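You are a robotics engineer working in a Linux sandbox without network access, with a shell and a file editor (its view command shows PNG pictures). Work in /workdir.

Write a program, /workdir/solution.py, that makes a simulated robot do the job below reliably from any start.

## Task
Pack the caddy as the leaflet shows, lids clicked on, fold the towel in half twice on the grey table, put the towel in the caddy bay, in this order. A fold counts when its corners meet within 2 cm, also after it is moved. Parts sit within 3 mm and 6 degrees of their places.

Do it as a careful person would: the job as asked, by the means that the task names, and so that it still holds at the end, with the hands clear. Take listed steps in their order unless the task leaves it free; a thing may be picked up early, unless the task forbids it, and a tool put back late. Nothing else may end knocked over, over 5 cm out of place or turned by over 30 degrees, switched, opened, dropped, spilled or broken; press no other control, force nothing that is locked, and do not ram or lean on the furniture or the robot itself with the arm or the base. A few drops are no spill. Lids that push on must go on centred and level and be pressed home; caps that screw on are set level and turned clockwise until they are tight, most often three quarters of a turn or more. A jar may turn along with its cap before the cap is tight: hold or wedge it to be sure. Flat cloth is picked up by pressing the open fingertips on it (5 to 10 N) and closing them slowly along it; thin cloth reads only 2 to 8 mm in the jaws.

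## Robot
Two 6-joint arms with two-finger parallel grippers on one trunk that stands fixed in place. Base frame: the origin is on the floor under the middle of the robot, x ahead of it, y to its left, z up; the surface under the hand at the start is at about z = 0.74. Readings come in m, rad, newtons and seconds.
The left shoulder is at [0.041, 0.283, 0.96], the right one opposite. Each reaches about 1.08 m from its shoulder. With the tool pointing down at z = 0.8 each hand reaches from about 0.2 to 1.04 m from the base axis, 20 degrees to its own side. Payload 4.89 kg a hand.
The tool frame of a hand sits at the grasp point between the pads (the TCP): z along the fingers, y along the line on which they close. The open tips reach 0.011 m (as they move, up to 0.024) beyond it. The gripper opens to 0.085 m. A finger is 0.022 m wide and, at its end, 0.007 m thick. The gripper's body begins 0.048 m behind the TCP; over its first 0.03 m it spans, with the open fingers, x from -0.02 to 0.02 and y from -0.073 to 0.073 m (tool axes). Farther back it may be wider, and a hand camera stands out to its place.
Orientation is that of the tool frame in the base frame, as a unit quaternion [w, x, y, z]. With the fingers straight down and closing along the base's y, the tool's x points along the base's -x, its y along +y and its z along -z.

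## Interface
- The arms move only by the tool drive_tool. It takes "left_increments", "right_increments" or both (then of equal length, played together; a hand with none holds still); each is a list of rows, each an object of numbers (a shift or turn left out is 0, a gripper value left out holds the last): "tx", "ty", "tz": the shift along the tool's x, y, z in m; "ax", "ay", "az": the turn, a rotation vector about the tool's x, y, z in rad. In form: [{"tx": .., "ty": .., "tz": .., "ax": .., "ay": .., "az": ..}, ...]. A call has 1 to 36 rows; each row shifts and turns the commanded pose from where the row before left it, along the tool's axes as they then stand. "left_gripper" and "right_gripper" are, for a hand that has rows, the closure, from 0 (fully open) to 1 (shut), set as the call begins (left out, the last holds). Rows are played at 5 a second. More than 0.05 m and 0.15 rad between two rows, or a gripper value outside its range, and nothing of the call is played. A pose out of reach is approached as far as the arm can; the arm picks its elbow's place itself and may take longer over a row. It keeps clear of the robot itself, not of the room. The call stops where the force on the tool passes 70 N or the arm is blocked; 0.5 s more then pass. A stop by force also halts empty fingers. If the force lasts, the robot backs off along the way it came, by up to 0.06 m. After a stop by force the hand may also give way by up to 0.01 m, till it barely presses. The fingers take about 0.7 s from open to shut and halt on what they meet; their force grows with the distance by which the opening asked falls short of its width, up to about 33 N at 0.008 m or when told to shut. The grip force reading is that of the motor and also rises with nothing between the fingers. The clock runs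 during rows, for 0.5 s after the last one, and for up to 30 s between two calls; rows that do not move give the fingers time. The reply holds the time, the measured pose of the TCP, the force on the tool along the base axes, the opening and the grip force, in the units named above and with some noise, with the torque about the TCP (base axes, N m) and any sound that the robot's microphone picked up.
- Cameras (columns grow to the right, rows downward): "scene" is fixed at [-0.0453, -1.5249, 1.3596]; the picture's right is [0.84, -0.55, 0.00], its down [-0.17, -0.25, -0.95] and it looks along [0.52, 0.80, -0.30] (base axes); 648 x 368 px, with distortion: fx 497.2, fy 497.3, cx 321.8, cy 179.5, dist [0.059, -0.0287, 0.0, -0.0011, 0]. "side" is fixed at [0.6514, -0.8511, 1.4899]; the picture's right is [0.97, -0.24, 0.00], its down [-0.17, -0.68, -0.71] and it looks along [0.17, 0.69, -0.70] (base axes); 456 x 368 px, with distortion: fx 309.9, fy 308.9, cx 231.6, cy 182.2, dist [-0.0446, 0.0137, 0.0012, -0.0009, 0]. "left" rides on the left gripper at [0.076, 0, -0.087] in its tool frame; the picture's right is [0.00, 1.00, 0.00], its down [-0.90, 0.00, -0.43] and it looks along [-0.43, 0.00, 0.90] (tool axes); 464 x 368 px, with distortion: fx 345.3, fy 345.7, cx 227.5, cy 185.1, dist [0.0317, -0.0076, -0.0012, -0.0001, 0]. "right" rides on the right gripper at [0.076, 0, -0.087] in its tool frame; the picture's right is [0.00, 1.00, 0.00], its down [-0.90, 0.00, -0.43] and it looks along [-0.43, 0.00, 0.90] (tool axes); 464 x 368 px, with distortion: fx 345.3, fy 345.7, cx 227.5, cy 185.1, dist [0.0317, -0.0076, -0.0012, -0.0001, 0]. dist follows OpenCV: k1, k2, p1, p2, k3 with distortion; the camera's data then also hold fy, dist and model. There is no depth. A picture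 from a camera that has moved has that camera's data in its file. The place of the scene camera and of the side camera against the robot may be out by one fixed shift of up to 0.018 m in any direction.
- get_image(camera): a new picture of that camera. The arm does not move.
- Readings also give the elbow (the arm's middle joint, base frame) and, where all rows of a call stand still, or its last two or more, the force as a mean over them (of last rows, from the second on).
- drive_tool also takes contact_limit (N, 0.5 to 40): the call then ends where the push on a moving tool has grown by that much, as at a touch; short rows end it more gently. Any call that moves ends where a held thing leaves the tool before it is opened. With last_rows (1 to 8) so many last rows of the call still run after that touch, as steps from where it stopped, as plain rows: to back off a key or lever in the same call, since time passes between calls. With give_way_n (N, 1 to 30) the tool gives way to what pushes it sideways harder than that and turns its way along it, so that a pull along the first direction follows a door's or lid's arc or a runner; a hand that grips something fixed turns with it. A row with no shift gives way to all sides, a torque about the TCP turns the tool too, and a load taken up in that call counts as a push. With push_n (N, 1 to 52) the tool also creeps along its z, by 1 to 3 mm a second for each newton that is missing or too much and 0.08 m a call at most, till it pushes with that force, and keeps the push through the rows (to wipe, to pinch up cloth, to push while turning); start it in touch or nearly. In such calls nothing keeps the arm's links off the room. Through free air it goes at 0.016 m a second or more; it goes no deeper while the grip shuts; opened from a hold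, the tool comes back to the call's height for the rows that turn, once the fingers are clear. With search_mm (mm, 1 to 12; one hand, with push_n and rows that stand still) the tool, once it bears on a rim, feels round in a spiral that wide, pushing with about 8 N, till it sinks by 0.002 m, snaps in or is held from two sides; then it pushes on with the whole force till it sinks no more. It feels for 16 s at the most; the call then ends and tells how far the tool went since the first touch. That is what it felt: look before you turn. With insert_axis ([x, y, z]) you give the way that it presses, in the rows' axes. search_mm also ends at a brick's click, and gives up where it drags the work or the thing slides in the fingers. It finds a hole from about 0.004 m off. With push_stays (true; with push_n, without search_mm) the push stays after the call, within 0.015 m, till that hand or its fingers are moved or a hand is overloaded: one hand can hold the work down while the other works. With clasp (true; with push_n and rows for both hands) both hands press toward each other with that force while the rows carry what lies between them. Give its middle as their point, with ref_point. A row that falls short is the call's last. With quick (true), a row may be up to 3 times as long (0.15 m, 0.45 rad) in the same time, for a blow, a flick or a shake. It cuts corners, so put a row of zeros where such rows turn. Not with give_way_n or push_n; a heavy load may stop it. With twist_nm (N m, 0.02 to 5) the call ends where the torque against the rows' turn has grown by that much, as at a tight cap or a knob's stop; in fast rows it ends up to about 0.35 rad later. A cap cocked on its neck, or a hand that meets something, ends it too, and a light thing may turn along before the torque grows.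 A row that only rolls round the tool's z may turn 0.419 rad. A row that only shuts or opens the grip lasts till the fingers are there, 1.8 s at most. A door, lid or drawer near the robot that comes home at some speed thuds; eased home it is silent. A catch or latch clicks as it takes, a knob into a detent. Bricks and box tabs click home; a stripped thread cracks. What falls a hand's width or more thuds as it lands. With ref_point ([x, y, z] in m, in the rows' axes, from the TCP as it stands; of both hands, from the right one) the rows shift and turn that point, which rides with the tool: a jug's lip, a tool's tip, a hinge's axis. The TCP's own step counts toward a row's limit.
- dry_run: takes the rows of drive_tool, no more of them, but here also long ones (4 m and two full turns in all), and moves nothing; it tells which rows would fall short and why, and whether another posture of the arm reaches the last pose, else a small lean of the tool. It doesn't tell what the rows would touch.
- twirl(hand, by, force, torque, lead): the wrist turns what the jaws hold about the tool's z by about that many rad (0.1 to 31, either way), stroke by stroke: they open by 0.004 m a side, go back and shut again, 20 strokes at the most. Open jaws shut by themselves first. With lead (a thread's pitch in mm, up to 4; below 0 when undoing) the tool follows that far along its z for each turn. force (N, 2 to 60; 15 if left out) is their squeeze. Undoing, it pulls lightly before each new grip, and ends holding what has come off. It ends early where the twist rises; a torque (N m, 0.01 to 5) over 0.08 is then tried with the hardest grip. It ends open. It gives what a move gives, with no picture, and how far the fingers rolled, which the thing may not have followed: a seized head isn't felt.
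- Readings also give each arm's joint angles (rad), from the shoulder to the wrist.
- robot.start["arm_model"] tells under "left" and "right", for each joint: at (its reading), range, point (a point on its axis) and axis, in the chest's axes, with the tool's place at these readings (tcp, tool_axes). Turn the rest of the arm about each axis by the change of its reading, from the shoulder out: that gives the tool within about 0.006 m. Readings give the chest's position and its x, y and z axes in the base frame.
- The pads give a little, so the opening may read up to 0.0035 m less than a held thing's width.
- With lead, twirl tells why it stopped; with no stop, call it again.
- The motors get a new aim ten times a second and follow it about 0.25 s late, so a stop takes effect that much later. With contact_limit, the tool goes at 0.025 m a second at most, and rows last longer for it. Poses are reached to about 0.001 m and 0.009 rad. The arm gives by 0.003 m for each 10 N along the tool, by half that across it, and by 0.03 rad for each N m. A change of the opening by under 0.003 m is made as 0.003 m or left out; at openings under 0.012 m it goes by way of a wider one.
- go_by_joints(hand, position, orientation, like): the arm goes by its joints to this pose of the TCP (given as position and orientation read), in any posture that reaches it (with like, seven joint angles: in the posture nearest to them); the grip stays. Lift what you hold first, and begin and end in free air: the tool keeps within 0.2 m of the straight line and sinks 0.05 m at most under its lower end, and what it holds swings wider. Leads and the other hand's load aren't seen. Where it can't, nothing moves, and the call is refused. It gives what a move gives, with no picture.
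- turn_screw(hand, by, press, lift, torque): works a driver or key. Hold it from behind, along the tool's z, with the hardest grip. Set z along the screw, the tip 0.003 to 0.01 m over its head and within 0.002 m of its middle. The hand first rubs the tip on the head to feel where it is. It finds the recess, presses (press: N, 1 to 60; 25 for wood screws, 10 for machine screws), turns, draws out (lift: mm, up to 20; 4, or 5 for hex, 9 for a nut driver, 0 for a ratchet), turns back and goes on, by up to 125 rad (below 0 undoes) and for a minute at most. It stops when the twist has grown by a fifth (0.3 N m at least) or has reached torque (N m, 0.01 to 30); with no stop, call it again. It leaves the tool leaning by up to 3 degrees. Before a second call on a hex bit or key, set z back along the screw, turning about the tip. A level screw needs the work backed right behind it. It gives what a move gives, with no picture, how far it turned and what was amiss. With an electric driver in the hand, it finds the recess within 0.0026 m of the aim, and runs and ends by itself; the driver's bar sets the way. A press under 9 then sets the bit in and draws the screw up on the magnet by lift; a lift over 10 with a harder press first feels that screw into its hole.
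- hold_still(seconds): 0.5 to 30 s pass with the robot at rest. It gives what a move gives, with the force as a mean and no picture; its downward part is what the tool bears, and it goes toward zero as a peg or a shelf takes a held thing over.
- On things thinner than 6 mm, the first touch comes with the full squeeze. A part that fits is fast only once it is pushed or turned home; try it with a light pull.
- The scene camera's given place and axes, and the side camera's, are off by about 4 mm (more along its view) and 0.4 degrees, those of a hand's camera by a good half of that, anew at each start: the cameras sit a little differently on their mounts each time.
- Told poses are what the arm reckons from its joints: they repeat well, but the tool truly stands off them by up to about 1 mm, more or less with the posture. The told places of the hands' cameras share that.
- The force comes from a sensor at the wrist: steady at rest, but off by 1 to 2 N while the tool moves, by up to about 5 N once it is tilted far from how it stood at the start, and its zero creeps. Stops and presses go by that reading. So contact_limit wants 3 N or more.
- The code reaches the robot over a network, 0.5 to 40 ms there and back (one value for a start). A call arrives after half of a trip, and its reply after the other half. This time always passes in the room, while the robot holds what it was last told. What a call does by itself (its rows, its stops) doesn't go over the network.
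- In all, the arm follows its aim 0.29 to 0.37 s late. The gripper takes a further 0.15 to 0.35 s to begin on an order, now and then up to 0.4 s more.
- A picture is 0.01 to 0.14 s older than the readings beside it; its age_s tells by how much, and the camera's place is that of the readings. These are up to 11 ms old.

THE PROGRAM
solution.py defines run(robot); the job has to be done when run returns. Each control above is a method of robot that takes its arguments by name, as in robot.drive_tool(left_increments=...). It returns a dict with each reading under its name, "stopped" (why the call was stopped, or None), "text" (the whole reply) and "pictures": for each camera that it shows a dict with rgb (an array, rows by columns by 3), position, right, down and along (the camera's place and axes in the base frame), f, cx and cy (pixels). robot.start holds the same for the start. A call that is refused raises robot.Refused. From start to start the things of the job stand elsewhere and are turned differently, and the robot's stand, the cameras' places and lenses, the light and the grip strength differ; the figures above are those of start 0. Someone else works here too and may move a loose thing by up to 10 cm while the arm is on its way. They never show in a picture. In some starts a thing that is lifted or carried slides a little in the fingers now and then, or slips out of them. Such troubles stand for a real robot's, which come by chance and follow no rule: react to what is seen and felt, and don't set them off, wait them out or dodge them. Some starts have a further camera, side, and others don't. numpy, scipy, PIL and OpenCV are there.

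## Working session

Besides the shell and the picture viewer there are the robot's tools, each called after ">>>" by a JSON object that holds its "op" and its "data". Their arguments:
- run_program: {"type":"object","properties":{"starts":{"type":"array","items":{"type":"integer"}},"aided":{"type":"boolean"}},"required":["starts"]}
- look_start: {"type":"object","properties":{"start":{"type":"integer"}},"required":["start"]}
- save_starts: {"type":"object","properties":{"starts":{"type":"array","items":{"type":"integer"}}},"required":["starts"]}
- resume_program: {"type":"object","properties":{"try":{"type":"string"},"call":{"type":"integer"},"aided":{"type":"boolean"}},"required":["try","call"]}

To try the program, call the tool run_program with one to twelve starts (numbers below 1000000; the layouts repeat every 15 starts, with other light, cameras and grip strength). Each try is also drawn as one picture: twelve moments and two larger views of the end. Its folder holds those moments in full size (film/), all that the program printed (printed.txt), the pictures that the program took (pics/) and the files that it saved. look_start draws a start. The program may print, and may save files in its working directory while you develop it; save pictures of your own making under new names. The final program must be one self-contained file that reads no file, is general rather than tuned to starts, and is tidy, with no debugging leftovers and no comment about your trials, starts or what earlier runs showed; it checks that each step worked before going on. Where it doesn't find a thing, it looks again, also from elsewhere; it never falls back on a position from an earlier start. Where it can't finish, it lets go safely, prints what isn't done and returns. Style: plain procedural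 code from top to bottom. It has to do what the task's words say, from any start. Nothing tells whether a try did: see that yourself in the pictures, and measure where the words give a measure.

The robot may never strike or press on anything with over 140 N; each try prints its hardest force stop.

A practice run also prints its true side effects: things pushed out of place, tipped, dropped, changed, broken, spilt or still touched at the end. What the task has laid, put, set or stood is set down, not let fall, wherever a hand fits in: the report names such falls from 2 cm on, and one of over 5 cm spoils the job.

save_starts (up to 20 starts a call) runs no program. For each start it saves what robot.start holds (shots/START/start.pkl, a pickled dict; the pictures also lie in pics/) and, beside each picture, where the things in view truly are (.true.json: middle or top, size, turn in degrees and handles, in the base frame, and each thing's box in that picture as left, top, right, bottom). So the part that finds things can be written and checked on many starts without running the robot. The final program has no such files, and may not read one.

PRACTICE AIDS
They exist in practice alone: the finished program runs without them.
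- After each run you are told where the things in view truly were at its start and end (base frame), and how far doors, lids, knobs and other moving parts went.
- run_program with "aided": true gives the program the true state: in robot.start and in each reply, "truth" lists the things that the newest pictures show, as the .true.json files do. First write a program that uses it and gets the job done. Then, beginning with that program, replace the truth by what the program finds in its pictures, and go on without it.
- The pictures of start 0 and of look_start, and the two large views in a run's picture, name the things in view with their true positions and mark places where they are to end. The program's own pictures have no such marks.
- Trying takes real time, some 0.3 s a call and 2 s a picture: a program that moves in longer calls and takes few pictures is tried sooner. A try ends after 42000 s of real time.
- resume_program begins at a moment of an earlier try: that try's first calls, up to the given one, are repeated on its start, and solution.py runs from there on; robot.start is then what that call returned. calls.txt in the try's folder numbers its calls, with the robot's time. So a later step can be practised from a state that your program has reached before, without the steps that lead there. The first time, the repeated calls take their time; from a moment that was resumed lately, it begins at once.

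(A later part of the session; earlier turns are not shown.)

>>> {"op": "run_program", "data": {"starts": [1,3,4,8,16,18,19,33,34,121,123,124], "aided": true}}

```text
start 1: the program ran to its end; ended at 401 s after 259 calls; force stops 0; side effects: tc towel is still touched; picture: runs/039_start1/film.png
truly, at the start (base frame, m): training caddy middle [0.761, -0.446, 0.77], turned -94.0 degrees; caddy divider middle [0.965, -0.374, 0.782], turned -90.0 degrees; caddy divider middle [0.965, -0.41, 0.782], turned -90.0 degrees; caddy divider middle [0.965, -0.446, 0.782], turned -90.0 degrees; black stopwatch middle [0.991, -0.564, 0.75], turned 61.0 degrees; sports bottle middle [1.068, 0.045, 0.81], turned -91.0 degrees; sports bottle middle [1.016, -0.297, 0.81], turned 11.0 degrees; sports bottle middle [0.755, 0.022, 0.81], turned 39.0 degrees; sports bottle middle [0.969, -0.03, 0.81], turned -19.0 degrees; bottle lid middle [0.688, -0.177, 0.757], turned 40.0 degrees; bottle lid middle [0.868, -0.135, 0.757], turned -15.0 degrees; bottle lid middle [0.775, -0.079, 0.757], turned 149.0 degrees; bottle lid middle [0.83, -0.22, 0.757], turned -128.0 degrees; towel middle [0.798, 0.245, 0.756], its own corners [[0.873, 0.335, 0.746], [0.881, 0.179, 0.743], [0.746, 0.131, 0.762], [0.642, 0.351, 0.743]], 42% lying open; grey table top [0.945, -0.175, 0.74], turned -90.0 degrees; caddy bay top [0.73, -0.416, 0.744], turned -94.0 degrees
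truly, at the end (base frame, m): training caddy middle [0.761, -0.446, 0.77], turned -94.0 degrees; caddy divider middle [0.965, -0.374, 0.782], turned -90.0 degrees; caddy divider middle [0.965, -0.41, 0.782], turned -90.0 degrees; caddy divider middle [0.965, -0.446, 0.782], turned -90.0 degrees; black stopwatch middle [0.991, -0.564, 0.75], turned 61.0 degrees; sports bottle middle [1.068, 0.045, 0.81], turned -91.0 degrees; sports bottle middle [1.016, -0.297, 0.81], turned 11.0 degrees; sports bottle middle [0.969, 0.226, 0.767], turned -129.0 degrees; sports bottle middle [0.999, -0.03, 0.81], turned -12.0 degrees; bottle lid middle [0.688, -0.177, 0.757], turned 40.0 degrees; bottle lid middle [0.872, -0.143, 0.757], turned -16.0 degrees; bottle lid middle [0.948, -0.022, 0.757], turned 79.0 degrees; bottle lid middle [0.83, -0.22, 0.757], turned -128.0 degrees; towel middle [0.68, 0.018, 0.747], its own corners [[0.591, 0.148, 0.773], [0.579, -0.112, 0.74], [0.583, -0.117, 0.733], [0.59, 0.148, 0.769]], 49% lying open; grey table top [0.945, -0.175, 0.74], turned -90.0 degrees; caddy bay top [0.73, -0.416, 0.744], turned -94.0 degrees

start 3: the program ran to its end; ended at 276 s after 175 calls; force stops 0; side effects: none; picture: runs/039_start3/film.png
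truly, at the start (base frame, m): training caddy middle [0.77, -0.474, 0.77], turned -87.0 degrees; caddy divider middle [0.965, -0.374, 0.782], turned -90.0 degrees; caddy divider middle [0.965, -0.41, 0.782], turned -90.0 degrees; caddy divider middle [0.965, -0.446, 0.782], turned -90.0 degrees; black stopwatch middle [0.973, -0.537, 0.75], turned 8.0 degrees; sports bottle middle [0.858, -0.23, 0.81], turned 112.0 degrees; sports bottle middle [1.034, 0.133, 0.81], turned 106.0 degrees; sports bottle middle [0.951, -0.067, 0.81], turned -102.0 degrees; sports bottle middle [0.956, -0.201, 0.81], turned -54.0 degrees; bottle lid middle [0.831, -0.035, 0.757], turned -54.0 degrees; bottle lid middle [0.725, -0.146, 0.757], turned -106.0 degrees; bottle lid middle [0.737, -0.227, 0.757], turned -169.0 degrees; bottle lid middle [0.691, -0.051, 0.757], turned -165.0 degrees; towel middle [0.816, 0.233, 0.756], its own corners [[0.888, 0.33, 0.744], [0.895, 0.172, 0.743], [0.808, 0.181, 0.785], [0.65, 0.316, 0.743]], 40% lying open; grey table top [0.945, -0.175, 0.74], turned -90.0 degrees; caddy bay top [0.735, -0.448, 0.744], turned -87.0 degrees
truly, at the end (base frame, m): training caddy middle [0.77, -0.474, 0.77], turned -87.0 degrees; caddy divider middle [0.965, -0.374, 0.782], turned -90.0 degrees; caddy divider middle [0.965, -0.41, 0.782], turned -90.0 degrees; caddy divider middle [0.965, -0.446, 0.782], turned -90.0 degrees; black stopwatch middle [0.973, -0.537, 0.75], turned 8.0 degrees; sports bottle middle [0.858, -0.23, 0.81], turned 112.0 degrees; sports bottle middle [1.054, 0.114, 0.81], turned 109.0 degrees; sports bottle middle [1.014, -0.054, 0.81], turned -108.0 degrees; sports bottle middle [0.956, -0.201, 0.81], turned -54.0 degrees; bottle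 lid middle [0.955, -0.019, 0.757], turned -94.0 degrees; bottle lid middle [0.734, -0.221, 0.757], turned -117.0 degrees; bottle lid middle [0.743, -0.286, 0.757], turned -169.0 degrees; bottle lid middle [0.8, -0.022, 0.757], turned -109.0 degrees; towel middle [0.747, -0.448, 0.757], its own corners [[0.797, -0.557, 0.759], [0.797, -0.556, 0.753], [0.802, -0.551, 0.747], [0.795, -0.547, 0.777]], 26% lying open; grey table top [0.945, -0.175, 0.74], turned -90.0 degrees; caddy bay top [0.735, -0.448, 0.744], turned -87.0 degrees

start 4: the program ran to its end; ended at 294 s after 185 calls; force stops 0; side effects: none; picture: runs/039_start4/film.png
truly, at the start (base frame, m): training caddy middle [0.77, -0.477, 0.77], turned -90.0 degrees; caddy divider middle [0.965, -0.424, 0.782], turned -90.0 degrees; caddy divider middle [0.965, -0.46, 0.782], turned -90.0 degrees; caddy divider middle [0.965, -0.496, 0.782], turned -90.0 degrees; black stopwatch middle [0.9, -0.753, 0.75], turned -17.0 degrees; sports bottle middle [0.914, -0.262, 0.81], turned -102.0 degrees; sports bottle middle [0.927, 0.035, 0.81], turned -37.0 degrees; sports bottle middle [1.006, -0.258, 0.81], turned 91.0 degrees; sports bottle middle [0.946, -0.065, 0.81], turned 97.0 degrees; bottle lid middle [0.69, -0.228, 0.757], turned 74.0 degrees; bottle lid middle [0.664, -0.039, 0.757], turned -147.0 degrees; bottle lid middle [0.849, -0.073, 0.757], turned -64.0 degrees; bottle lid middle [0.798, -0.201, 0.757], turned 117.0 degrees; towel middle [0.789, 0.163, 0.756], its own corners [[0.856, 0.258, 0.744], [0.876, 0.099, 0.743], [0.751, 0.114, 0.81], [0.619, 0.255, 0.743]], 42% lying open; grey table top [0.945, -0.225, 0.74], turned -90.0 degrees; caddy bay top [0.736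, -0.449, 0.744], turned -90.0 degrees
truly, at the end (base frame, m): training caddy middle [0.77, -0.477, 0.77], turned -90.0 degrees; caddy divider middle [0.965, -0.424, 0.782], turned -90.0 degrees; caddy divider middle [0.965, -0.46, 0.782], turned -90.0 degrees; caddy divider middle [0.965, -0.496, 0.782], turned -90.0 degrees; black stopwatch middle [0.9, -0.753, 0.75], turned -17.0 degrees; sports bottle middle [0.914, -0.262, 0.81], turned -102.0 degrees; sports bottle middle [0.981, 0.03, 0.81], turned -35.0 degrees; sports bottle middle [1.006, -0.258, 0.81], turned 91.0 degrees; sports bottle middle [1.012, -0.061, 0.81], turned 99.0 degrees; bottle lid middle [0.687, -0.23, 0.757], turned 69.0 degrees; bottle lid middle [0.811, -0.051, 0.757], turned -139.0 degrees; bottle lid middle [0.956, -0.038, 0.757], turned -80.0 degrees; bottle lid middle [0.798, -0.201, 0.757], turned 117.0 degrees; towel middle [0.748, -0.447, 0.757], its own corners [[0.795, -0.555, 0.759], [0.802, -0.555, 0.754], [0.804, -0.55, 0.747], [0.796, -0.549, 0.774]], 25% lying open; grey table top [0.945, -0.225, 0.74], turned -90.0 degrees; caddy bay top [0.736, -0.449, 0.744], turned -90.0 degrees

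start 8: the program ran to its end; ended at 401 s after 263 calls; force stops 0; side effects: tc towel is still touched; picture: runs/039_start8/film.png
truly, at the start (base frame, m): training caddy middle [0.758, -0.419, 0.77], turned -94.0 degrees; caddy divider middle [0.965, -0.374, 0.782], turned -90.0 degrees; caddy divider middle [0.965, -0.41, 0.782], turned -90.0 degrees; caddy divider middle [0.965, -0.446, 0.782], turned -90.0 degrees; black stopwatch middle [0.969, -0.577, 0.75], turned -159.0 degrees; sports bottle middle [1.054, -0.116, 0.81], turned 69.0 degrees; sports bottle middle [0.78, -0.167, 0.81], turned 89.0 degrees; sports bottle middle [0.988, -0.225, 0.81], turned -112.0 degrees; sports bottle middle [0.814, 0.048, 0.81], turned -127.0 degrees; bottle lid middle [1.032, -0.007, 0.757], turned 54.0 degrees; bottle lid middle [0.912, -0.074, 0.757], turned 152.0 degrees; bottle lid middle [0.712, -0.088, 0.757], turned -63.0 degrees; bottle lid middle [0.657, -0.198, 0.757], turned 26.0 degrees; towel middle [0.79, 0.216, 0.757], its own corners [[0.853, 0.314, 0.743], [0.873, 0.16, 0.742], [0.771, 0.123, 0.783], [0.618, 0.298, 0.743]], 41% lying open; grey table top [0.945, -0.175, 0.74], turned -90.0 degrees; caddy bay top [0.726, -0.389, 0.744], turned -94.0 degrees
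truly, at the end (base frame, m): training caddy middle [0.758, -0.419, 0.77], turned -94.0 degrees; caddy divider middle [0.965, -0.374, 0.782], turned -90.0 degrees; caddy divider middle [0.965, -0.41, 0.782], turned -90.0 degrees; caddy divider middle [0.965, -0.446, 0.782], turned -90.0 degrees; black stopwatch middle [0.969, -0.577, 0.75], turned -159.0 degrees; sports bottle middle [1.054, -0.116, 0.81], turned 69.0 degrees; sports bottle middle [0.78, -0.167, 0.81], turned 89.0 degrees; sports bottle middle [0.988, -0.225, 0.81], turned -112.0 degrees; sports bottle middle [0.973, 0.042, 0.81], turned -137.0 degrees; bottle lid middle [1.032, -0.007, 0.757], turned 54.0 degrees; bottle lid middle [0.961, -0.043, 0.757], turned 97.0 degrees; bottle lid middle [0.721, -0.101, 0.757], turned -67.0 degrees; bottle lid middle [0.657, -0.198, 0.757], turned 26.0 degrees; towel middle [0.68, 0.025, 0.749], its own corners [[0.583, -0.112, 0.738], [0.59, 0.157, 0.771], [0.586, 0.152, 0.778], [0.591, -0.111, 0.761]], 49% lying open; grey table top [0.945, -0.175, 0.74], turned -90.0 degrees; caddy bay top [0.726, -0.389, 0.744], turned -94.0 degrees

start 16: the program ran to its end; ended at 327 s after 213 calls; force stops 0; side effects: none; picture: runs/039_start16/film.png
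truly, at the start (base frame, m): training caddy middle [0.761, -0.446, 0.77], turned -94.0 degrees; caddy divider middle [0.965, -0.374, 0.782], turned -90.0 degrees; caddy divider middle [0.965, -0.41, 0.782], turned -90.0 degrees; caddy divider middle [0.965, -0.446, 0.782], turned -90.0 degrees; black stopwatch middle [0.991, -0.564, 0.75], turned 61.0 degrees; sports bottle middle [1.068, 0.045, 0.81], turned -91.0 degrees; sports bottle middle [1.016, -0.297, 0.81], turned 11.0 degrees; sports bottle middle [0.755, 0.022, 0.81], turned 39.0 degrees; sports bottle middle [0.969, -0.03, 0.81], turned -19.0 degrees; bottle lid middle [0.688, -0.177, 0.757], turned 40.0 degrees; bottle lid middle [0.868, -0.135, 0.757], turned -15.0 degrees; bottle lid middle [0.775, -0.079, 0.757], turned 149.0 degrees; bottle lid middle [0.83, -0.22, 0.757], turned -128.0 degrees; towel middle [0.798, 0.245, 0.756], its own corners [[0.873, 0.335, 0.746], [0.881, 0.179, 0.743], [0.746, 0.131, 0.762], [0.642, 0.351, 0.743]], 42% lying open; grey table top [0.945, -0.175, 0.74], turned -90.0 degrees; caddy bay top [0.73, -0.416, 0.744], turned -94.0 degrees
truly, at the end (base frame, m): training caddy middle [0.761, -0.446, 0.77], turned -94.0 degrees; caddy divider middle [0.965, -0.374, 0.782], turned -90.0 degrees; caddy divider middle [0.965, -0.41, 0.782], turned -90.0 degrees; caddy divider middle [0.965, -0.446, 0.782], turned -90.0 degrees; black stopwatch middle [0.991, -0.564, 0.75], turned 61.0 degrees; sports bottle middle [1.068, 0.045, 0.81], turned -91.0 degrees; sports bottle middle [1.016, -0.297, 0.81], turned 11.0 degrees; sports bottle middle [1.013, 0.188, 0.767], turned -153.0 degrees; sports bottle middle [0.981, -0.029, 0.81], turned -10.0 degrees; bottle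 lid middle [0.688, -0.177, 0.757], turned 40.0 degrees; bottle lid middle [0.872, -0.143, 0.757], turned -16.0 degrees; bottle lid middle [0.93, -0.03, 0.757], turned 173.0 degrees; bottle lid middle [0.83, -0.22, 0.757], turned -128.0 degrees; towel middle [0.74, -0.413, 0.757], its own corners [[0.783, -0.526, 0.761], [0.78, -0.525, 0.75], [0.785, -0.521, 0.747], [0.775, -0.523, 0.776]], 25% lying open; grey table top [0.945, -0.175, 0.74], turned -90.0 degrees; caddy bay top [0.73, -0.416, 0.744], turned -94.0 degrees

start 18: the program ran to its end; ended at 402 s after 268 calls; force stops 0; side effects: tc towel is still touched; picture: runs/039_start18/film.png
truly, at the start (base frame, m): training caddy middle [0.77, -0.474, 0.77], turned -87.0 degrees; caddy divider middle [0.965, -0.374, 0.782], turned -90.0 degrees; caddy divider middle [0.965, -0.41, 0.782], turned -90.0 degrees; caddy divider middle [0.965, -0.446, 0.782], turned -90.0 degrees; black stopwatch middle [0.973, -0.536, 0.75], turned 9.0 degrees; sports bottle middle [0.858, -0.229, 0.81], turned 112.0 degrees; sports bottle middle [1.034, 0.133, 0.81], turned 106.0 degrees; sports bottle middle [0.951, -0.066, 0.81], turned -102.0 degrees; sports bottle middle [0.956, -0.201, 0.81], turned -54.0 degrees; bottle lid middle [0.831, -0.035, 0.757], turned -54.0 degrees; bottle lid middle [0.725, -0.146, 0.757], turned -106.0 degrees; bottle lid middle [0.737, -0.227, 0.757], turned -169.0 degrees; bottle lid middle [0.691, -0.051, 0.757], turned -165.0 degrees; towel middle [0.816, 0.234, 0.756], its own corners [[0.887, 0.331, 0.744], [0.895, 0.172, 0.743], [0.808, 0.181, 0.785], [0.65, 0.316, 0.743]], 40% lying open; grey table top [0.945, -0.175, 0.74], turned -90.0 degrees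; caddy bay top [0.735, -0.448, 0.744], turned -87.0 degrees
truly, at the end (base frame, m): training caddy middle [0.77, -0.474, 0.77], turned -87.0 degrees; caddy divider middle [0.965, -0.374, 0.782], turned -90.0 degrees; caddy divider middle [0.965, -0.41, 0.782], turned -90.0 degrees; caddy divider middle [0.965, -0.446, 0.782], turned -90.0 degrees; black stopwatch middle [0.973, -0.536, 0.75], turned 9.0 degrees; sports bottle middle [0.858, -0.229, 0.81], turned 112.0 degrees; sports bottle middle [1.038, 0.131, 0.81], turned 106.0 degrees; sports bottle middle [1.016, -0.057, 0.81], turned -103.0 degrees; sports bottle middle [0.956, -0.201, 0.81], turned -54.0 degrees; bottle lid middle [0.97, -0.034, 0.757], turned -78.0 degrees; bottle lid middle [0.728, -0.132, 0.757], turned -112.0 degrees; bottle lid middle [0.737, -0.227, 0.757], turned -169.0 degrees; bottle lid middle [0.934, -0.002, 0.757], turned -145.0 degrees; towel middle [0.773, 0.018, 0.744], its own corners [[0.98, -0.099, 0.749], [0.985, 0.136, 0.743], [0.572, 0.157, 0.737], [0.574, -0.117, 0.735]], 93% lying open; grey table top [0.945, -0.175, 0.74], turned -90.0 degrees; caddy bay top [0.735, -0.448, 0.744], turned -87.0 degrees

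start 19: the program ran to its end; ended at 282 s after 184 calls; force stops 0; side effects: none; picture: runs/039_start19/film.png
truly, at the start (base frame, m): training caddy middle [0.77, -0.477, 0.77], turned -90.0 degrees; caddy divider middle [0.965, -0.424, 0.782], turned -90.0 degrees; caddy divider middle [0.965, -0.46, 0.782], turned -90.0 degrees; caddy divider middle [0.965, -0.496, 0.782], turned -90.0 degrees; black stopwatch middle [0.901, -0.753, 0.75], turned -17.0 degrees; sports bottle middle [0.914, -0.261, 0.81], turned -102.0 degrees; sports bottle middle [0.927, 0.035, 0.81], turned -37.0 degrees; sports bottle middle [1.006, -0.257, 0.81], turned 91.0 degrees; sports bottle middle [0.946, -0.064, 0.81], turned 97.0 degrees; bottle lid middle [0.69, -0.228, 0.757], turned 74.0 degrees; bottle lid middle [0.664, -0.039, 0.757], turned -147.0 degrees; bottle lid middle [0.849, -0.073, 0.757], turned -64.0 degrees; bottle lid middle [0.798, -0.2, 0.757], turned 117.0 degrees; towel middle [0.789, 0.164, 0.756], its own corners [[0.856, 0.259, 0.744], [0.876, 0.1, 0.743], [0.751, 0.115, 0.81], [0.619, 0.256, 0.743]], 42% lying open; caddy bay top [0.736, -0.449, 0.744], turned -90.0 degrees
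truly, at the end (base frame, m): training caddy middle [0.77, -0.477, 0.77], turned -90.0 degrees; caddy divider middle [0.965, -0.424, 0.782], turned -90.0 degrees; caddy divider middle [0.965, -0.46, 0.782], turned -90.0 degrees; caddy divider middle [0.965, -0.496, 0.782], turned -90.0 degrees; black stopwatch middle [0.901, -0.753, 0.75], turned -17.0 degrees; sports bottle middle [0.914, -0.261, 0.81], turned -102.0 degrees; sports bottle middle [0.976, 0.033, 0.81], turned -33.0 degrees; sports bottle middle [1.006, -0.257, 0.81], turned 91.0 degrees; sports bottle middle [1.017, -0.06, 0.81], turned 103.0 degrees; bottle lid middle [0.686, -0.238, 0.757], turned 60.0 degrees; bottle lid middle [0.834, -0.051, 0.757], turned -143.0 degrees; bottle lid middle [0.966, -0.047, 0.757], turned -93.0 degrees; bottle lid middle [0.804, -0.27, 0.757], turned 133.0 degrees; towel middle [0.747, -0.447, 0.757], its own corners [[0.789, -0.561, 0.759], [0.798, -0.546, 0.755], [0.796, -0.557, 0.747], [0.785, -0.554, 0.772]], 26% lying open; grey table top [0.945, -0.225, 0.74], turned -90.0 degrees; caddy bay top [0.736, -0.449, 0.744], turned -90.0 degrees

start 33: the program ran to its end; ended at 327 s after 205 calls; force stops 0; side effects: none; picture: runs/039_start33/film.png
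truly, at the start (base frame, m): training caddy middle [0.77, -0.474, 0.77], turned -87.0 degrees; caddy divider middle [0.965, -0.374, 0.782], turned -90.0 degrees; caddy divider middle [0.965, -0.41, 0.782], turned -90.0 degrees; caddy divider middle [0.965, -0.446, 0.782], turned -90.0 degrees; black stopwatch middle [0.973, -0.536, 0.75], turned 9.0 degrees; sports bottle middle [0.858, -0.229, 0.81], turned 112.0 degrees; sports bottle middle [1.034, 0.133, 0.81], turned 106.0 degrees; sports bottle middle [0.951, -0.066, 0.81], turned -102.0 degrees; sports bottle middle [0.956, -0.201, 0.81], turned -54.0 degrees; bottle lid middle [0.831, -0.035, 0.757], turned -54.0 degrees; bottle lid middle [0.725, -0.146, 0.757], turned -106.0 degrees; bottle lid middle [0.737, -0.227, 0.757], turned -169.0 degrees; bottle lid middle [0.691, -0.051, 0.757], turned -165.0 degrees; towel middle [0.816, 0.234, 0.756], its own corners [[0.887, 0.331, 0.744], [0.895, 0.172, 0.743], [0.808, 0.181, 0.785], [0.65, 0.316, 0.743]], 40% lying open; grey table top [0.945, -0.175, 0.74], turned -90.0 degrees; caddy bay top [0.735, -0.448, 0.744], turned -87.0 degrees
truly, at the end (base frame, m): training caddy middle [0.77, -0.474, 0.77], turned -87.0 degrees; caddy divider middle [0.965, -0.374, 0.782], turned -90.0 degrees; caddy divider middle [0.965, -0.41, 0.782], turned -90.0 degrees; caddy divider middle [0.965, -0.446, 0.782], turned -90.0 degrees; black stopwatch middle [0.973, -0.536, 0.75], turned 9.0 degrees; sports bottle middle [0.858, -0.229, 0.81], turned 112.0 degrees; sports bottle middle [1.034, 0.133, 0.81], turned 106.0 degrees; sports bottle middle [1.012, -0.058, 0.81], turned -105.0 degrees; sports bottle middle [0.956, -0.201, 0.81], turned -54.0 degrees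; bottle lid middle [0.847, -0.029, 0.757], turned -63.0 degrees; bottle lid middle [0.803, -0.103, 0.757], turned -118.0 degrees; bottle lid middle [0.742, -0.281, 0.757], turned -172.0 degrees; bottle lid middle [0.8, -0.035, 0.757], turned -168.0 degrees; towel middle [0.748, -0.449, 0.757], its own corners [[0.803, -0.557, 0.758], [0.802, -0.554, 0.752], [0.805, -0.55, 0.747], [0.798, -0.551, 0.775]], 25% lying open; grey table top [0.945, -0.175, 0.74], turned -90.0 degrees; caddy bay top [0.735, -0.448, 0.744], turned -87.0 degrees

start 34: the program ran to its end; ended at 403 s after 253 calls; force stops 0; side effects: tc towel is still touched; picture: runs/039_start34/film.png
truly, at the start (base frame, m): training caddy middle [0.77, -0.477, 0.77], turned -90.0 degrees; caddy divider middle [0.965, -0.424, 0.782], turned -90.0 degrees; caddy divider middle [0.965, -0.46, 0.782], turned -90.0 degrees; caddy divider middle [0.965, -0.496, 0.782], turned -90.0 degrees; black stopwatch middle [0.901, -0.753, 0.75], turned -17.0 degrees; sports bottle middle [0.914, -0.261, 0.81], turned -102.0 degrees; sports bottle middle [0.927, 0.035, 0.81], turned -37.0 degrees; sports bottle middle [1.006, -0.257, 0.81], turned 91.0 degrees; sports bottle middle [0.946, -0.064, 0.81], turned 97.0 degrees; bottle lid middle [0.69, -0.228, 0.757], turned 74.0 degrees; bottle lid middle [0.664, -0.039, 0.757], turned -147.0 degrees; bottle lid middle [0.849, -0.073, 0.757], turned -64.0 degrees; bottle lid middle [0.798, -0.2, 0.757], turned 117.0 degrees; towel middle [0.789, 0.164, 0.756], its own corners [[0.856, 0.259, 0.744], [0.876, 0.1, 0.743], [0.751, 0.115, 0.81], [0.619, 0.256, 0.743]], 42% lying open; caddy bay top [0.736, -0.449, 0.744], turned -90.0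 degrees
truly, at the end (base frame, m): training caddy middle [0.77, -0.477, 0.77], turned -90.0 degrees; caddy divider middle [0.965, -0.424, 0.782], turned -90.0 degrees; caddy divider middle [0.965, -0.46, 0.782], turned -90.0 degrees; caddy divider middle [0.965, -0.496, 0.782], turned -90.0 degrees; black stopwatch middle [0.901, -0.753, 0.75], turned -17.0 degrees; sports bottle middle [0.914, -0.261, 0.81], turned -102.0 degrees; sports bottle middle [0.974, 0.043, 0.81], turned -26.0 degrees; sports bottle middle [1.006, -0.257, 0.81], turned 91.0 degrees; sports bottle middle [1.017, -0.055, 0.81], turned 113.0 degrees; bottle lid middle [0.69, -0.228, 0.757], turned 74.0 degrees; bottle lid middle [0.945, -0.003, 0.757], turned -154.0 degrees; bottle lid middle [0.966, -0.046, 0.757], turned -71.0 degrees; bottle lid middle [0.798, -0.2, 0.757], turned 117.0 degrees; towel middle [0.68, -0.058, 0.758], its own corners [[0.598, -0.115, 0.801], [0.606, -0.114, 0.791], [0.609, -0.116, 0.775], [0.61, -0.12, 0.809]], 24% lying open; grey table top [0.945, -0.225, 0.74], turned -90.0 degrees; caddy bay top [0.736, -0.449, 0.744], turned -90.0 degrees

start 121: the program ran to its end; ended at 400 s after 252 calls; force stops 0; side effects: tc towel is still touched; picture: runs/039_start121/film.png
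truly, at the start (base frame, m): training caddy middle [0.761, -0.446, 0.77], turned -94.0 degrees; caddy divider middle [0.965, -0.374, 0.782], turned -90.0 degrees; caddy divider middle [0.965, -0.41, 0.782], turned -90.0 degrees; caddy divider middle [0.965, -0.446, 0.782], turned -90.0 degrees; black stopwatch middle [0.991, -0.564, 0.75], turned 61.0 degrees; sports bottle middle [1.068, 0.045, 0.81], turned -91.0 degrees; sports bottle middle [1.016, -0.297, 0.81], turned 11.0 degrees; sports bottle middle [0.755, 0.022, 0.81], turned 39.0 degrees; sports bottle middle [0.969, -0.03, 0.81], turned -19.0 degrees; bottle lid middle [0.688, -0.177, 0.757], turned 40.0 degrees; bottle lid middle [0.868, -0.135, 0.757], turned -15.0 degrees; bottle lid middle [0.775, -0.079, 0.757], turned 149.0 degrees; bottle lid middle [0.83, -0.22, 0.757], turned -128.0 degrees; towel middle [0.798, 0.245, 0.756], its own corners [[0.873, 0.335, 0.746], [0.881, 0.179, 0.743], [0.746, 0.131, 0.762], [0.642, 0.351, 0.743]], 42% lying open; grey table top [0.945, -0.175, 0.74], turned -90.0 degrees; caddy bay top [0.73, -0.416, 0.744], turned -94.0 degrees
truly, at the end (base frame, m): training caddy middle [0.761, -0.446, 0.77], turned -94.0 degrees; caddy divider middle [0.965, -0.374, 0.782], turned -90.0 degrees; caddy divider middle [0.965, -0.41, 0.782], turned -90.0 degrees; caddy divider middle [0.965, -0.446, 0.782], turned -90.0 degrees; black stopwatch middle [0.991, -0.564, 0.75], turned 61.0 degrees; sports bottle middle [1.068, 0.045, 0.81], turned -91.0 degrees; sports bottle middle [1.016, -0.297, 0.81], turned 11.0 degrees; sports bottle middle [0.985, 0.032, 0.81], turned -4.0 degrees; sports bottle middle [0.973, -0.027, 0.81], turned -15.0 degrees; bottle lid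 middle [0.688, -0.177, 0.757], turned 40.0 degrees; bottle lid middle [0.873, -0.143, 0.757], turned -16.0 degrees; bottle lid middle [0.87, -0.019, 0.757], turned 142.0 degrees; bottle lid middle [0.83, -0.22, 0.757], turned -128.0 degrees; towel middle [0.779, 0.112, 0.747], its own corners [[0.67, 0.002, 0.743], [0.859, -0.106, 0.745], [0.617, 0.219, 0.743], [0.857, 0.313, 0.753]], 59% lying open; grey table top [0.945, -0.175, 0.74], turned -90.0 degrees; caddy bay top [0.73, -0.416, 0.744], turned -94.0 degrees

start 123: the program ran to its end; ended at 401 s after 264 calls; force stops 0; side effects: tc towel is still touched; picture: runs/039_start123/film.png
truly, at the start (base frame, m): training caddy middle [0.77, -0.474, 0.77], turned -87.0 degrees; caddy divider middle [0.965, -0.374, 0.782], turned -90.0 degrees; caddy divider middle [0.965, -0.41, 0.782], turned -90.0 degrees; caddy divider middle [0.965, -0.446, 0.782], turned -90.0 degrees; black stopwatch middle [0.973, -0.537, 0.75], turned 8.0 degrees; sports bottle middle [0.858, -0.23, 0.81], turned 112.0 degrees; sports bottle middle [1.034, 0.133, 0.81], turned 106.0 degrees; sports bottle middle [0.951, -0.067, 0.81], turned -102.0 degrees; sports bottle middle [0.956, -0.201, 0.81], turned -54.0 degrees; bottle lid middle [0.831, -0.035, 0.757], turned -54.0 degrees; bottle lid middle [0.725, -0.146, 0.757], turned -106.0 degrees; bottle lid middle [0.737, -0.227, 0.757], turned -169.0 degrees; bottle lid middle [0.691, -0.051, 0.757], turned -165.0 degrees; towel middle [0.816, 0.233, 0.756], its own corners [[0.888, 0.33, 0.744], [0.895, 0.172, 0.743], [0.808, 0.181, 0.785], [0.65, 0.316, 0.743]], 40% lying open; grey table top [0.945, -0.175, 0.74], turned -90.0 degrees; caddy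 bay top [0.735, -0.448, 0.744], turned -87.0 degrees
truly, at the end (base frame, m): training caddy middle [0.77, -0.474, 0.77], turned -87.0 degrees; caddy divider middle [0.965, -0.374, 0.782], turned -90.0 degrees; caddy divider middle [0.965, -0.41, 0.782], turned -90.0 degrees; caddy divider middle [0.965, -0.446, 0.782], turned -90.0 degrees; black stopwatch middle [0.973, -0.537, 0.75], turned 8.0 degrees; sports bottle middle [0.858, -0.23, 0.81], turned 112.0 degrees; sports bottle middle [1.035, 0.133, 0.81], turned 106.0 degrees; sports bottle middle [1.026, -0.063, 0.81], turned -73.0 degrees; sports bottle middle [0.956, -0.201, 0.81], turned -54.0 degrees; bottle lid middle [0.961, -0.03, 0.757], turned -62.0 degrees; bottle lid middle [0.731, -0.135, 0.757], turned -120.0 degrees; bottle lid middle [0.737, -0.227, 0.757], turned -169.0 degrees; bottle lid middle [0.941, 0.047, 0.757], turned -131.0 degrees; towel middle [0.769, 0.009, 0.744], its own corners [[0.975, -0.096, 0.746], [0.979, 0.13, 0.744], [0.573, 0.143, 0.726], [0.572, -0.127, 0.742]], 91% lying open; grey table top [0.945, -0.175, 0.74], turned -90.0 degrees; caddy bay top [0.735, -0.448, 0.744], turned -87.0 degrees

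start 124: the program ran to its end; ended at 267 s after 174 calls; force stops 0; side effects: none; picture: runs/039_start124/film.png
truly, at the start (base frame, m): training caddy middle [0.77, -0.477, 0.77], turned -90.0 degrees; caddy divider middle [0.965, -0.424, 0.782], turned -90.0 degrees; caddy divider middle [0.965, -0.46, 0.782], turned -90.0 degrees; caddy divider middle [0.965, -0.496, 0.782], turned -90.0 degrees; black stopwatch middle [0.9, -0.753, 0.75], turned -17.0 degrees; sports bottle middle [0.914, -0.262, 0.81], turned -102.0 degrees; sports bottle middle [0.927, 0.035, 0.81], turned -37.0 degrees; sports bottle middle [1.006, -0.258, 0.81], turned 91.0 degrees; sports bottle middle [0.946, -0.065, 0.81], turned 97.0 degrees; bottle lid middle [0.69, -0.228, 0.757], turned 74.0 degrees; bottle lid middle [0.664, -0.039, 0.757], turned -147.0 degrees; bottle lid middle [0.849, -0.073, 0.757], turned -64.0 degrees; bottle lid middle [0.798, -0.201, 0.757], turned 117.0 degrees; towel middle [0.789, 0.163, 0.756], its own corners [[0.856, 0.258, 0.744], [0.876, 0.099, 0.743], [0.751, 0.114, 0.81], [0.619, 0.255, 0.743]], 42% lying open; grey table top [0.945, -0.225, 0.74], turned -90.0 degrees; caddy bay top [0.736, -0.449, 0.744], turned -90.0 degrees
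truly, at the end (base frame, m): training caddy middle [0.77, -0.477, 0.77], turned -90.0 degrees; caddy divider middle [0.965, -0.424, 0.782], turned -90.0 degrees; caddy divider middle [0.965, -0.46, 0.782], turned -90.0 degrees; caddy divider middle [0.965, -0.496, 0.782], turned -90.0 degrees; black stopwatch middle [0.9, -0.753, 0.75], turned -17.0 degrees; sports bottle middle [0.914, -0.262, 0.81], turned -102.0 degrees; sports bottle middle [1.087, 0.019, 0.81], turned -11.0 degrees; sports bottle middle [1.006, -0.258, 0.81], turned 91.0 degrees; sports bottle middle [1.011, -0.053, 0.81], turned 142.0 degrees; bottle lid middle [0.681, -0.235, 0.757], turned 60.0 degrees; bottle lid middle [0.789, -0.046, 0.757], turned -144.0 degrees; bottle lid middle [0.946, -0.035, 0.757], turned -83.0 degrees; bottle lid middle [0.798, -0.201, 0.757], turned 117.0 degrees; towel middle [0.747, -0.449, 0.757], its own corners [[0.797, -0.561, 0.761], [0.792, -0.561, 0.755], [0.798, -0.555, 0.747], [0.793, -0.549, 0.774]], 26% lying open; grey table top [0.945, -0.225, 0.74], turned -90.0 degrees; caddy bay top [0.736, -0.449, 0.744], turned -90.0 degrees
```

```bash
cd /workdir; for d in runs/039_*; do echo "== $d"; f=$(find $d -name log.txt); grep -E "PACKED v|PEEK (spread|creased|fold1|fold2|end)|Trying|CAP|wall" $f | cut -c1-175 ; done
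```

```text
== runs/039_start1
[  24.6 c19] PACKED variant True
[  73.0 c53] Trying again: the towel isn't in the fingers
[ 288.4 c181] PEEK spread [[575, 163, -2], [580, -113, -15], [974, -104, 20], [982, 137, 19]] d [276, 481, 408, 396, 475, 241] open 0.9600 top 48 tips []
[ 307.3 c195] PEEK creased [[575, 163, -2], [580, -113, -15], [974, -105, 20], [977, 136, 18]] d [276, 481, 403, 396, 470, 241] open 0.9600 top 47 tips []
[ 328.7 c210] PEEK creased [[575, 163, -2], [580, -113, -15], [981, -95, 10], [979, 135, 18]] d [276, 481, 405, 402, 471, 230] open 0.9500 top 47 tips []
[ 371.5 c239] PEEK fold1 [[578, 155, 5], [580, -114, 1], [584, -119, -7], [583, 155, -6]] d [269, 274, 12, 10, 269, 274] open 0.5200 top 13 tips []
[ 401.2 c259] CAP reached
[ 401.2 c259] wall 1296.1795
== runs/039_start121
[  25.4 c19] PACKED variant False
[ 125.2 c82] PEEK spread [[579, 145, -12], [582, -132, -2], [966, -104, 28], [982, 141, 15]] d [277, 462, 404, 386, 485, 246] open 0.9300 top 38 tips []
[ 144.4 c96] PEEK creased [[579, 145, -12], [582, -132, -2], [967, -104, 28], [979, 134, 14]] d [277, 463, 401, 387, 478, 239] open 0.9200 top 38 tips []
[ 197.8 c131] PEEK fold1 [[579, 154, 6], [598, -116, 9], [587, -116, 2], [584, 157, -4]] d [271, 270, 12, 13, 274, 273] open 0.4700 top 44 tips []
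[ 197.8 c131] Trying again: the towel isn't folded in half
[ 400.1 c252] CAP reached
[ 400.1 c252] wall 1269.2897
== runs/039_start123
[  24.0 c19] PACKED variant False
[ 119.7 c83] PEEK spread [[576, 166, -6], [577, -110, 1], [972, -104, 17], [986, 141, 17]] d [276, 480, 411, 395, 480, 245] open 0.9500 top 46 tips []
[ 138.3 c97] PEEK creased [[576, 166, -6], [577, -110, 1], [971, -104, 17], [981, 137, 16]] d [276, 479, 407, 394, 474, 241] open 0.9400 top 45 tips []
[ 179.9 c126] PEEK fold1 [[577, 155, 3], [581, -116, 12], [585, -116, -3], [583, 157, -3]] d [271, 271, 9, 16, 273, 273] open 0.5000 top 45 tips []
[ 231.3 c159] PEEK fold2 [[582, -108, 18], [581, -103, 12], [584, -104, -1], [594, -110, 35]] d [8, 20, 21, 13, 27, 38] open 0.2400 top 57 tips []
[ 231.3 c159] Trying again: the towel isn't folded in half
[ 362.8 c242] PEEK spread [[973, -96, 7], [966, 136, 11], [576, 131, -36], [573, -140, 3]] d [232, 459, 402, 393, 480, 274] open 0.8900 top 46 tips []
[ 381.6 c256] PEEK creased [[974, -96, 6], [953, 124, 32], [577, 130, -37], [573, -140, 3]] d [223, 459, 403, 382, 464, 273] open 0.8900 top 45 tips []
[ 401.4 c264] CAP reached
[ 401.4 c264] wall 1300.0599
== runs/039_start124
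[  24.4 c19] PACKED variant False
[ 120.2 c82] PEEK spread [[576, 156, -12], [573, -118, 1], [974, -88, 9], [981, 142, 14]] d [274, 467, 406, 402, 484, 230] open 0.9300 top 41 tips []
[ 138.2 c96] PEEK creased [[576, 156, -12], [573, -118, 1], [974, -88, 9], [977, 139, 14]] d [274, 467, 402, 402, 479, 227] open 0.9300 top 40 tips []
[ 181.3 c125] PEEK fold1 [[580, 154, 0], [578, -113, 11], [584, -119, -5], [583, 154, -6]] d [267, 273, 7, 18, 268, 273] open 0.5100 top 35 tips []
[ 232.8 c158] PEEK fold2 [[580, -111, 17], [577, -112, 10], [584, -118, -8], [588, -117, 30]] d [8, 26, 16, 20, 23, 38] open 0.2500 top 39 tips []
[ 267.3 c174] PEEK end [[797, -561, 21], [792, -561, 15], [798, -555, 7], [793, -549, 34]] d [8, 15, 18, 12, 22, 28] open 0.2600 top 43 tips []
[ 267.3 c174] wall 883.6349
== runs/039_start16
[  23.8 c19] PACKED variant False
[  69.3 c53] Trying again: the towel isn't in the fingers
[ 185.0 c121] PEEK spread [[577, 161, -10], [582, -115, -13], [975, -98, 15], [971, 133, 22]] d [276, 476, 396, 394, 463, 231] open 0.9400 top 40 tips []
[ 203.2 c135] PEEK creased [[578, 161, -10], [582, -115, -13], [976, -98, 15], [979, 136, 16]] d [276, 476, 403, 395, 471, 234] open 0.9400 top 39 tips []
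[ 244.7 c164] PEEK fold1 [[579, 153, 3], [578, -116, -1], [585, -122, -6], [581, 150, -7]] d [269, 275, 11, 10, 266, 272] open 0.5200 top 13 tips []
[ 293.8 c197] PEEK fold2 [[579, -111, 15], [578, -113, 0], [584, -120, -5], [583, -115, 28]] d [15, 22, 14, 10, 29, 33] open 0.2600 top 40 tips []
[ 327.2 c213] PEEK end [[783, -526, 21], [780, -525, 10], [785, -521, 7], [775, -523, 36]] d [11, 15, 17, 7, 27, 31] open 0.2500 top 42 tips []
[ 327.2 c213] wall 1073.2020
== runs/039_start18
[  24.3 c19] PACKED variant False
[ 120.6 c83] PEEK spread [[577, 165, 2], [579, -112, -9], [971, -98, 16], [985, 137, 19]] d [277, 474, 409, 393, 477, 235] open 0.9400 top 44 tips []
[ 138.3 c97] PEEK creased [[577, 165, 2], [579, -112, -9], [971, -97, 16], [981, 135, 17]] d [277, 473, 405, 393, 473, 232] open 0.9300 top 44 tips []
[ 194.6 c135] PEEK fold1 [[578, 157, 10], [582, -111, 6], [582, -107, -9], [584, 166, -3]] d [268, 265, 17, 16, 277, 273] open 0.5000 top 40 tips []
[ 265.2 c179] PEEK fold2 [[581, -92, 12], [582, -104, 7], [580, -98, -9], [593, -104, 32]] d [13, 22, 26, 17, 27, 43] open 0.2500 top 45 tips []
[ 265.2 c179] Trying again: the towel isn't folded in half
[ 393.2 c263] PEEK spread [[980, -99, 9], [985, 136, 3], [572, 157, -3], [574, -117, -5]] d [235, 482, 407, 414, 483, 274] open 0.9300 top 49 tips []
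[ 401.9 c268] CAP reached
[ 401.9 c268] wall 1352.9195
== runs/039_start19
[  24.7 c19] PACKED variant False
[ 125.5 c83] PEEK spread [[576, 159, -7], [577, -118, 2], [969, -109, 18], [982, 142, 20]] d [277, 476, 407, 392, 482, 251] open 0.9300 top 40 tips []
[ 144.2 c97] PEEK creased [[576, 159, -7], [577, -118, 2], [968, -109, 20], [981, 138, 17]] d [277, 476, 406, 392, 479, 247] open 0.9300 top 38 tips []
[ 201.1 c135] PEEK fold1 [[576, 160, 6], [577, -112, 10], [579, -107, -10], [584, 165, -4]] d [272, 267, 14, 21, 277, 272] open 0.5100 top 15 tips []
[ 251.9 c168] PEEK fold2 [[565, -96, 10], [578, -114, 11], [578, -109, -9], [574, -103, 27]] d [22, 26, 20, 21, 20, 37] open 0.2600 top 42 tips []
[ 282.3 c184] PEEK end [[789, -561, 19], [798, -546, 15], [796, -557, 7], [785, -554, 32]] d [18, 14, 15, 14, 23, 27] open 0.2600 top 44 tips []
[ 282.3 c184] wall 914.0976
== runs/039_start3
[  25.8 c19] PACKED variant False
[ 124.4 c83] PEEK spread [[577, 163, -6], [574, -114, -5], [979, -99, 15], [982, 132, 19]] d [277, 480, 407, 406, 477, 231] open 0.9400 top 44 tips []
[ 144.4 c97] PEEK creased [[577, 163, -6], [574, -114, -5], [979, -99, 15], [977, 129, 18]] d [277, 480, 402, 406, 471, 228] open 0.9400 top 43 tips []
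[ 187.9 c126] PEEK fold1 [[579, 155, 2], [577, -114, 6], [585, -115, -8], [583, 156, -6]] d [269, 270, 9, 16, 270, 271] open 0.5000 top 29 tips []
[ 241.3 c159] PEEK fold2 [[579, -107, 14], [577, -114, 6], [585, -115, -8], [587, -114, 32]] d [11, 24, 21, 16, 28, 40] open 0.2500 top 40 tips []
[ 276.0 c175] PEEK end [[797, -557, 19], [797, -556, 13], [802, -551, 7], [795, -547, 37]] d [6, 14, 21, 9, 26, 31] open 0.2600 top 41 tips []
[ 276.0 c175] wall 984.9317
== runs/039_start33
[  44.9 c31] PACKED variant False
[ 143.8 c95] PEEK spread [[574, 174, -7], [577, -103, -15], [960, -112, 10], [978, 145, 17]] d [277, 481, 406, 384, 473, 258] open 0.9200 top 39 tips []
[ 161.6 c109] PEEK creased [[574, 174, -7], [577, -103, -15], [960, -112, 10], [978, 148, 12]] d [277, 481, 405, 384, 474, 261] open 0.9300 top 39 tips []
[ 237.9 c156] PEEK fold1 [[576, 155, 4], [579, -114, 2], [583, -118, -6], [581, 155, -6]] d [269, 273, 11, 10, 269, 273] open 0.5000 top 26 tips []
[ 293.2 c189] PEEK fold2 [[576, -107, 11], [578, -114, 3], [583, -118, -7], [584, -115, 27]] d [11, 22, 20, 12, 25, 34] open 0.2500 top 41 tips []
[ 326.9 c205] PEEK end [[803, -557, 18], [802, -554, 12], [805, -550, 7], [798, -551, 35]] d [7, 13, 19, 7, 24, 29] open 0.2500 top 40 tips []
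[ 326.9 c205] wall 1083.1118
== runs/039_start34
[  24.1 c19] PACKED variant False
[ 118.6 c78] Trying again: the towel slipped or caught: stopped in row 17 (right hand): the held thing left the tool; the commanded pose is now the measured one
[ 267.8 c167] PEEK spread [[583, 169, 1], [571, -104, -1], [972, -103, 15], [979, 127, 38]] d [273, 475, 400, 401, 470, 231] open 0.9000 top 51 tips []
[ 286.0 c181] PEEK creased [[583, 169, 1], [571, -104, -1], [972, -102, 19], [973, 107, 35]] d [273, 474, 396, 402, 455, 210] open 0.9000 top 50 tips []
[ 339.4 c216] PEEK fold1 [[578, 155, 2], [577, -115, 10], [585, -116, -9], [582, 157, -5]] d [270, 271, 8, 21, 272, 273] open 0.5200 top 12 tips []
[ 389.8 c249] PEEK fold2 [[573, -107, 12], [578, -115, 10], [585, -117, -7], [583, -118, 25]] d [10, 25, 20, 18, 16, 32] open 0.2600 top 39 tips []
[ 403.3 c253] CAP reached
[ 403.3 c253] wall 1280.4030
== runs/039_start4
[  25.6 c19] PACKED variant False
[ 125.8 c82] PEEK spread [[575, 159, -9], [574, -117, -2], [970, -98, 13], [982, 137, 16]] d [276, 472, 408, 397, 481, 235] open 0.9200 top 47 tips []
[ 145.8 c96] PEEK creased [[576, 159, -10], [574, -117, -2], [969, -99, 13], [978, 137, 14]] d [276, 471, 403, 396, 477, 236] open 0.9100 top 47 tips []
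[ 189.2 c125] PEEK fold1 [[579, 153, 2], [578, -117, 9], [584, -120, -6], [583, 153, -5]] d [270, 273, 8, 16, 270, 273] open 0.5100 top 13 tips []
[ 258.9 c169] PEEK fold2 [[578, -104, 12], [577, -114, 9], [584, -117, -6], [586, -113, 30]] d [10, 23, 22, 17, 23, 36] open 0.2500 top 41 tips []
[ 293.7 c185] PEEK end [[795, -555, 19], [802, -555, 14], [804, -550, 7], [796, -549, 34]] d [9, 16, 16, 9, 22, 28] open 0.2500 top 43 tips []
[ 293.7 c185] wall 937.8120
== runs/039_start8
[  24.1 c19] PACKED variant False
[ 132.5 c92] Trying again: the towel isn't in the fingers
[ 311.2 c202] PEEK spread [[953, -111, 25], [916, 149, 9], [585, 176, 1], [574, -95, 8]] d [263, 467, 380, 332, 420, 271] open 0.8800 top 45 tips []
[ 328.7 c216] PEEK creased [[953, -111, 25], [903, 150, 12], [585, 176, 1], [574, -95, 8]] d [266, 467, 380, 319, 410, 271] open 0.8800 top 45 tips []
[ 382.8 c251] PEEK fold1 [[584, -115, -1], [581, 164, 0], [577, 156, 4], [592, -113, 21]] d [279, 271, 23, 10, 278, 270] open 0.5000 top 44 tips []
[ 401.3 c263] CAP reached
[ 401.3 c263] wall 1218.3590
```

```bash
cd /workdir && for d in runs/039_*; do echo "== $d"; grep -A6 "PEEK spread" $d/log.txt | grep -E "close look|pressed|PEEK pinched|holding" | head -4 | cut -c1-200 ; done; ls runs/039_start124 | sed -n 28,45p
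```

```text
== runs/039_start1
[ 292.1 c183] close look [-8.5439 -0.9825]
[ 297.2 c186] pressed 0.0071 [-0.1  0.7  3.4]
[ 304.1 c192] PEEK pinched [[575, 163, -2], [580, -113, -15], [974, -104, 20], [956, 116, 21]] d [276, 481, 385, 396, 442, 221] open 0.9400 top 47 tips [[953, 113, 5]]
[ 304.1 c192] holding [('left', array(0.0052), array([2.2, 2.7, 4.6]))]
== runs/039_start121
[ 128.9 c84] close look [-3.2593 -4.8148]
[ 134.6 c87] pressed 0.0080 [0.1 0.6 3.1]
[ 141.6 c93] PEEK pinched [[579, 145, -12], [582, -132, -2], [966, -104, 28], [957, 116, 17]] d [277, 462, 380, 386, 450, 220] open 0.9100 top 38 tips [[956, 113, 6]]
[ 141.6 c93] holding [('left', array(0.0054), array([0.9, 0.1, 3.7]))]
== runs/039_start123
[ 123.3 c85] close look [-3.6944 -2.6667]
[ 128.1 c88] pressed 0.0075 [-0.7  0.3  1.7]
[ 135.3 c94] PEEK pinched [[576, 166, -6], [577, -110, 1], [971, -104, 17], [961, 117, 18]] d [276, 479, 389, 394, 446, 221] open 0.9200 top 45 tips [[959, 115, 5]]
[ 135.3 c94] holding [('left', array(0.004), array([-2.3,  2.9,  5.4]))]
== runs/039_start124
[ 123.8 c84] close look [0.6667 3.4444]
[ 128.5 c87] pressed 0.0073 [0.9 0.4 1.8]
[ 135.0 c93] PEEK pinched [[576, 156, -12], [573, -118, 1], [974, -88, 9], [957, 121, 16]] d [274, 467, 384, 402, 453, 210] open 0.9100 top 40 tips [[954, 119, 5]]
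[ 135.0 c93] holding [('left', array(0.004), array([0.2, 0.8, 4.3]))]
== runs/039_start16
[ 188.6 c123] close look [-2.7778 -1.3889]
[ 193.2 c126] pressed 0.0055 [-0.3  0.3  2.1]
[ 200.1 c132] PEEK pinched [[578, 161, -10], [582, -115, -13], [976, -98, 15], [956, 115, 23]] d [276, 476, 382, 395, 441, 214] open 0.9300 top 40 tips [[944, 120, 4]]
[ 200.1 c132] holding [('left', array(0.004), array([2.4, 2.1, 5.9]))]
== runs/039_start18
[ 124.2 c85] close look [-9.0222  1.7556]
[ 129.0 c88] pressed 0.0080 [0.2 0.1 2.9]
[ 135.5 c94] PEEK pinched [[577, 165, 2], [579, -112, -9], [971, -97, 16], [959, 115, 21]] d [277, 473, 386, 393, 444, 212] open 0.9200 top 44 tips [[955, 112, 4]]
[ 135.5 c94] holding [('left', array(0.0044), array([ 0.2, -0.6,  3.4]))]
== runs/039_start19
[ 129.3 c85] close look [-4.7778  1.1944]
[ 134.1 c88] pressed 0.0075 [-0.5  0.1  2.4]
[ 141.1 c94] PEEK pinched [[576, 159, -7], [577, -118, 2], [968, -109, 20], [959, 118, 17]] d [277, 476, 386, 392, 449, 227] open 0.9200 top 38 tips [[955, 116, 5]]
[ 141.1 c94] holding [('left', array(0.0052), array([0.4, 2.7, 5.3]))]
== runs/039_start3
[ 128.2 c85] close look [-8.5185  0.4815]
[ 133.4 c88] pressed 0.0077 [1.1 0.6 1.8]
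[ 141.1 c94] PEEK pinched [[577, 163, -6], [574, -114, -5], [979, -99, 15], [955, 111, 22]] d [277, 480, 383, 406, 443, 211] open 0.9200 top 43 tips [[953, 107, 5]]
[ 141.1 c94] holding [('left', array(0.004), array([1.1, 2.1, 2.9]))]
== runs/039_start33
[ 147.6 c97] close look [-2.4815  0.    ]
[ 152.3 c100] pressed 0.0078 [-0.2 -0.3  1.6]
[ 158.5 c106] PEEK pinched [[574, 174, -7], [577, -103, -15], [960, -112, 10], [955, 124, 20]] d [277, 481, 385, 384, 442, 236] open 0.9100 top 39 tips [[951, 120, 6]]
[ 158.5 c106] holding [('left', array(0.0064), array([1.5, 0.1, 5.9]))]
== runs/039_start34
[ 271.6 c169] close look [-22.      -8.0476]
[ 276.5 c172] pressed 0.0076 [ 0.1 -1.5  3.9]
[ 282.9 c178] PEEK pinched [[583, 169, 1], [571, -104, -1], [972, -101, 19], [966, 95, 34]] d [273, 474, 391, 402, 444, 197] open 0.9000 top 46 tips [[957, 92, 5]]
[ 282.9 c178] holding [('left', array(0.004), array([-0.3,  1.6,  4. ]))]
== runs/039_start4
[ 129.5 c84] close look [-3.4667 -1.7333]
[ 134.6 c87] pressed 0.0072 [ 0.2 -0.2  1.5]
[ 142.5 c93] PEEK pinched [[576, 159, -10], [574, -117, -2], [969, -99, 13], [957, 115, 19]] d [276, 471, 385, 396, 448, 214] open 0.9000 top 47 tips [[955, 112, 5]]
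[ 142.5 c93] holding [('left', array(0.0045), array([0.4, 2.8, 6. ]))]
== runs/039_start8
[ 314.8 c204] close look [-3.4762  1.5238]
[ 319.5 c207] pressed 0.0072 [0.9 0.8 2.3]
[ 325.2 c213] PEEK pinched [[953, -111, 26], [903, 142, 11], [585, 176, 1], [574, -95, 8]] d [258, 467, 380, 320, 405, 271] open 0.8700 top 44 tips [[926, 126, 5]]
[ 325.2 c213] holding [('left', array(0.0064), array([1.3, 2.1, 4.6]))]
082_left_spread.png
084_left_edge_near.pkl
093_right_pinched.png
096_right_creased.png
098_right_survey.pkl
099_right_hem.png
101_scene_under.png
106_left_clasped.png
107_right_clasped.png
108_scene_clasped.png
111_scene_hang2.png
113_scene_draped.png
115_left_first_fold.pkl
116_right_first_fold.pkl
117_scene_back.png
119_scene_over.png
121_scene_opened.png
124_right_survey.pkl
```

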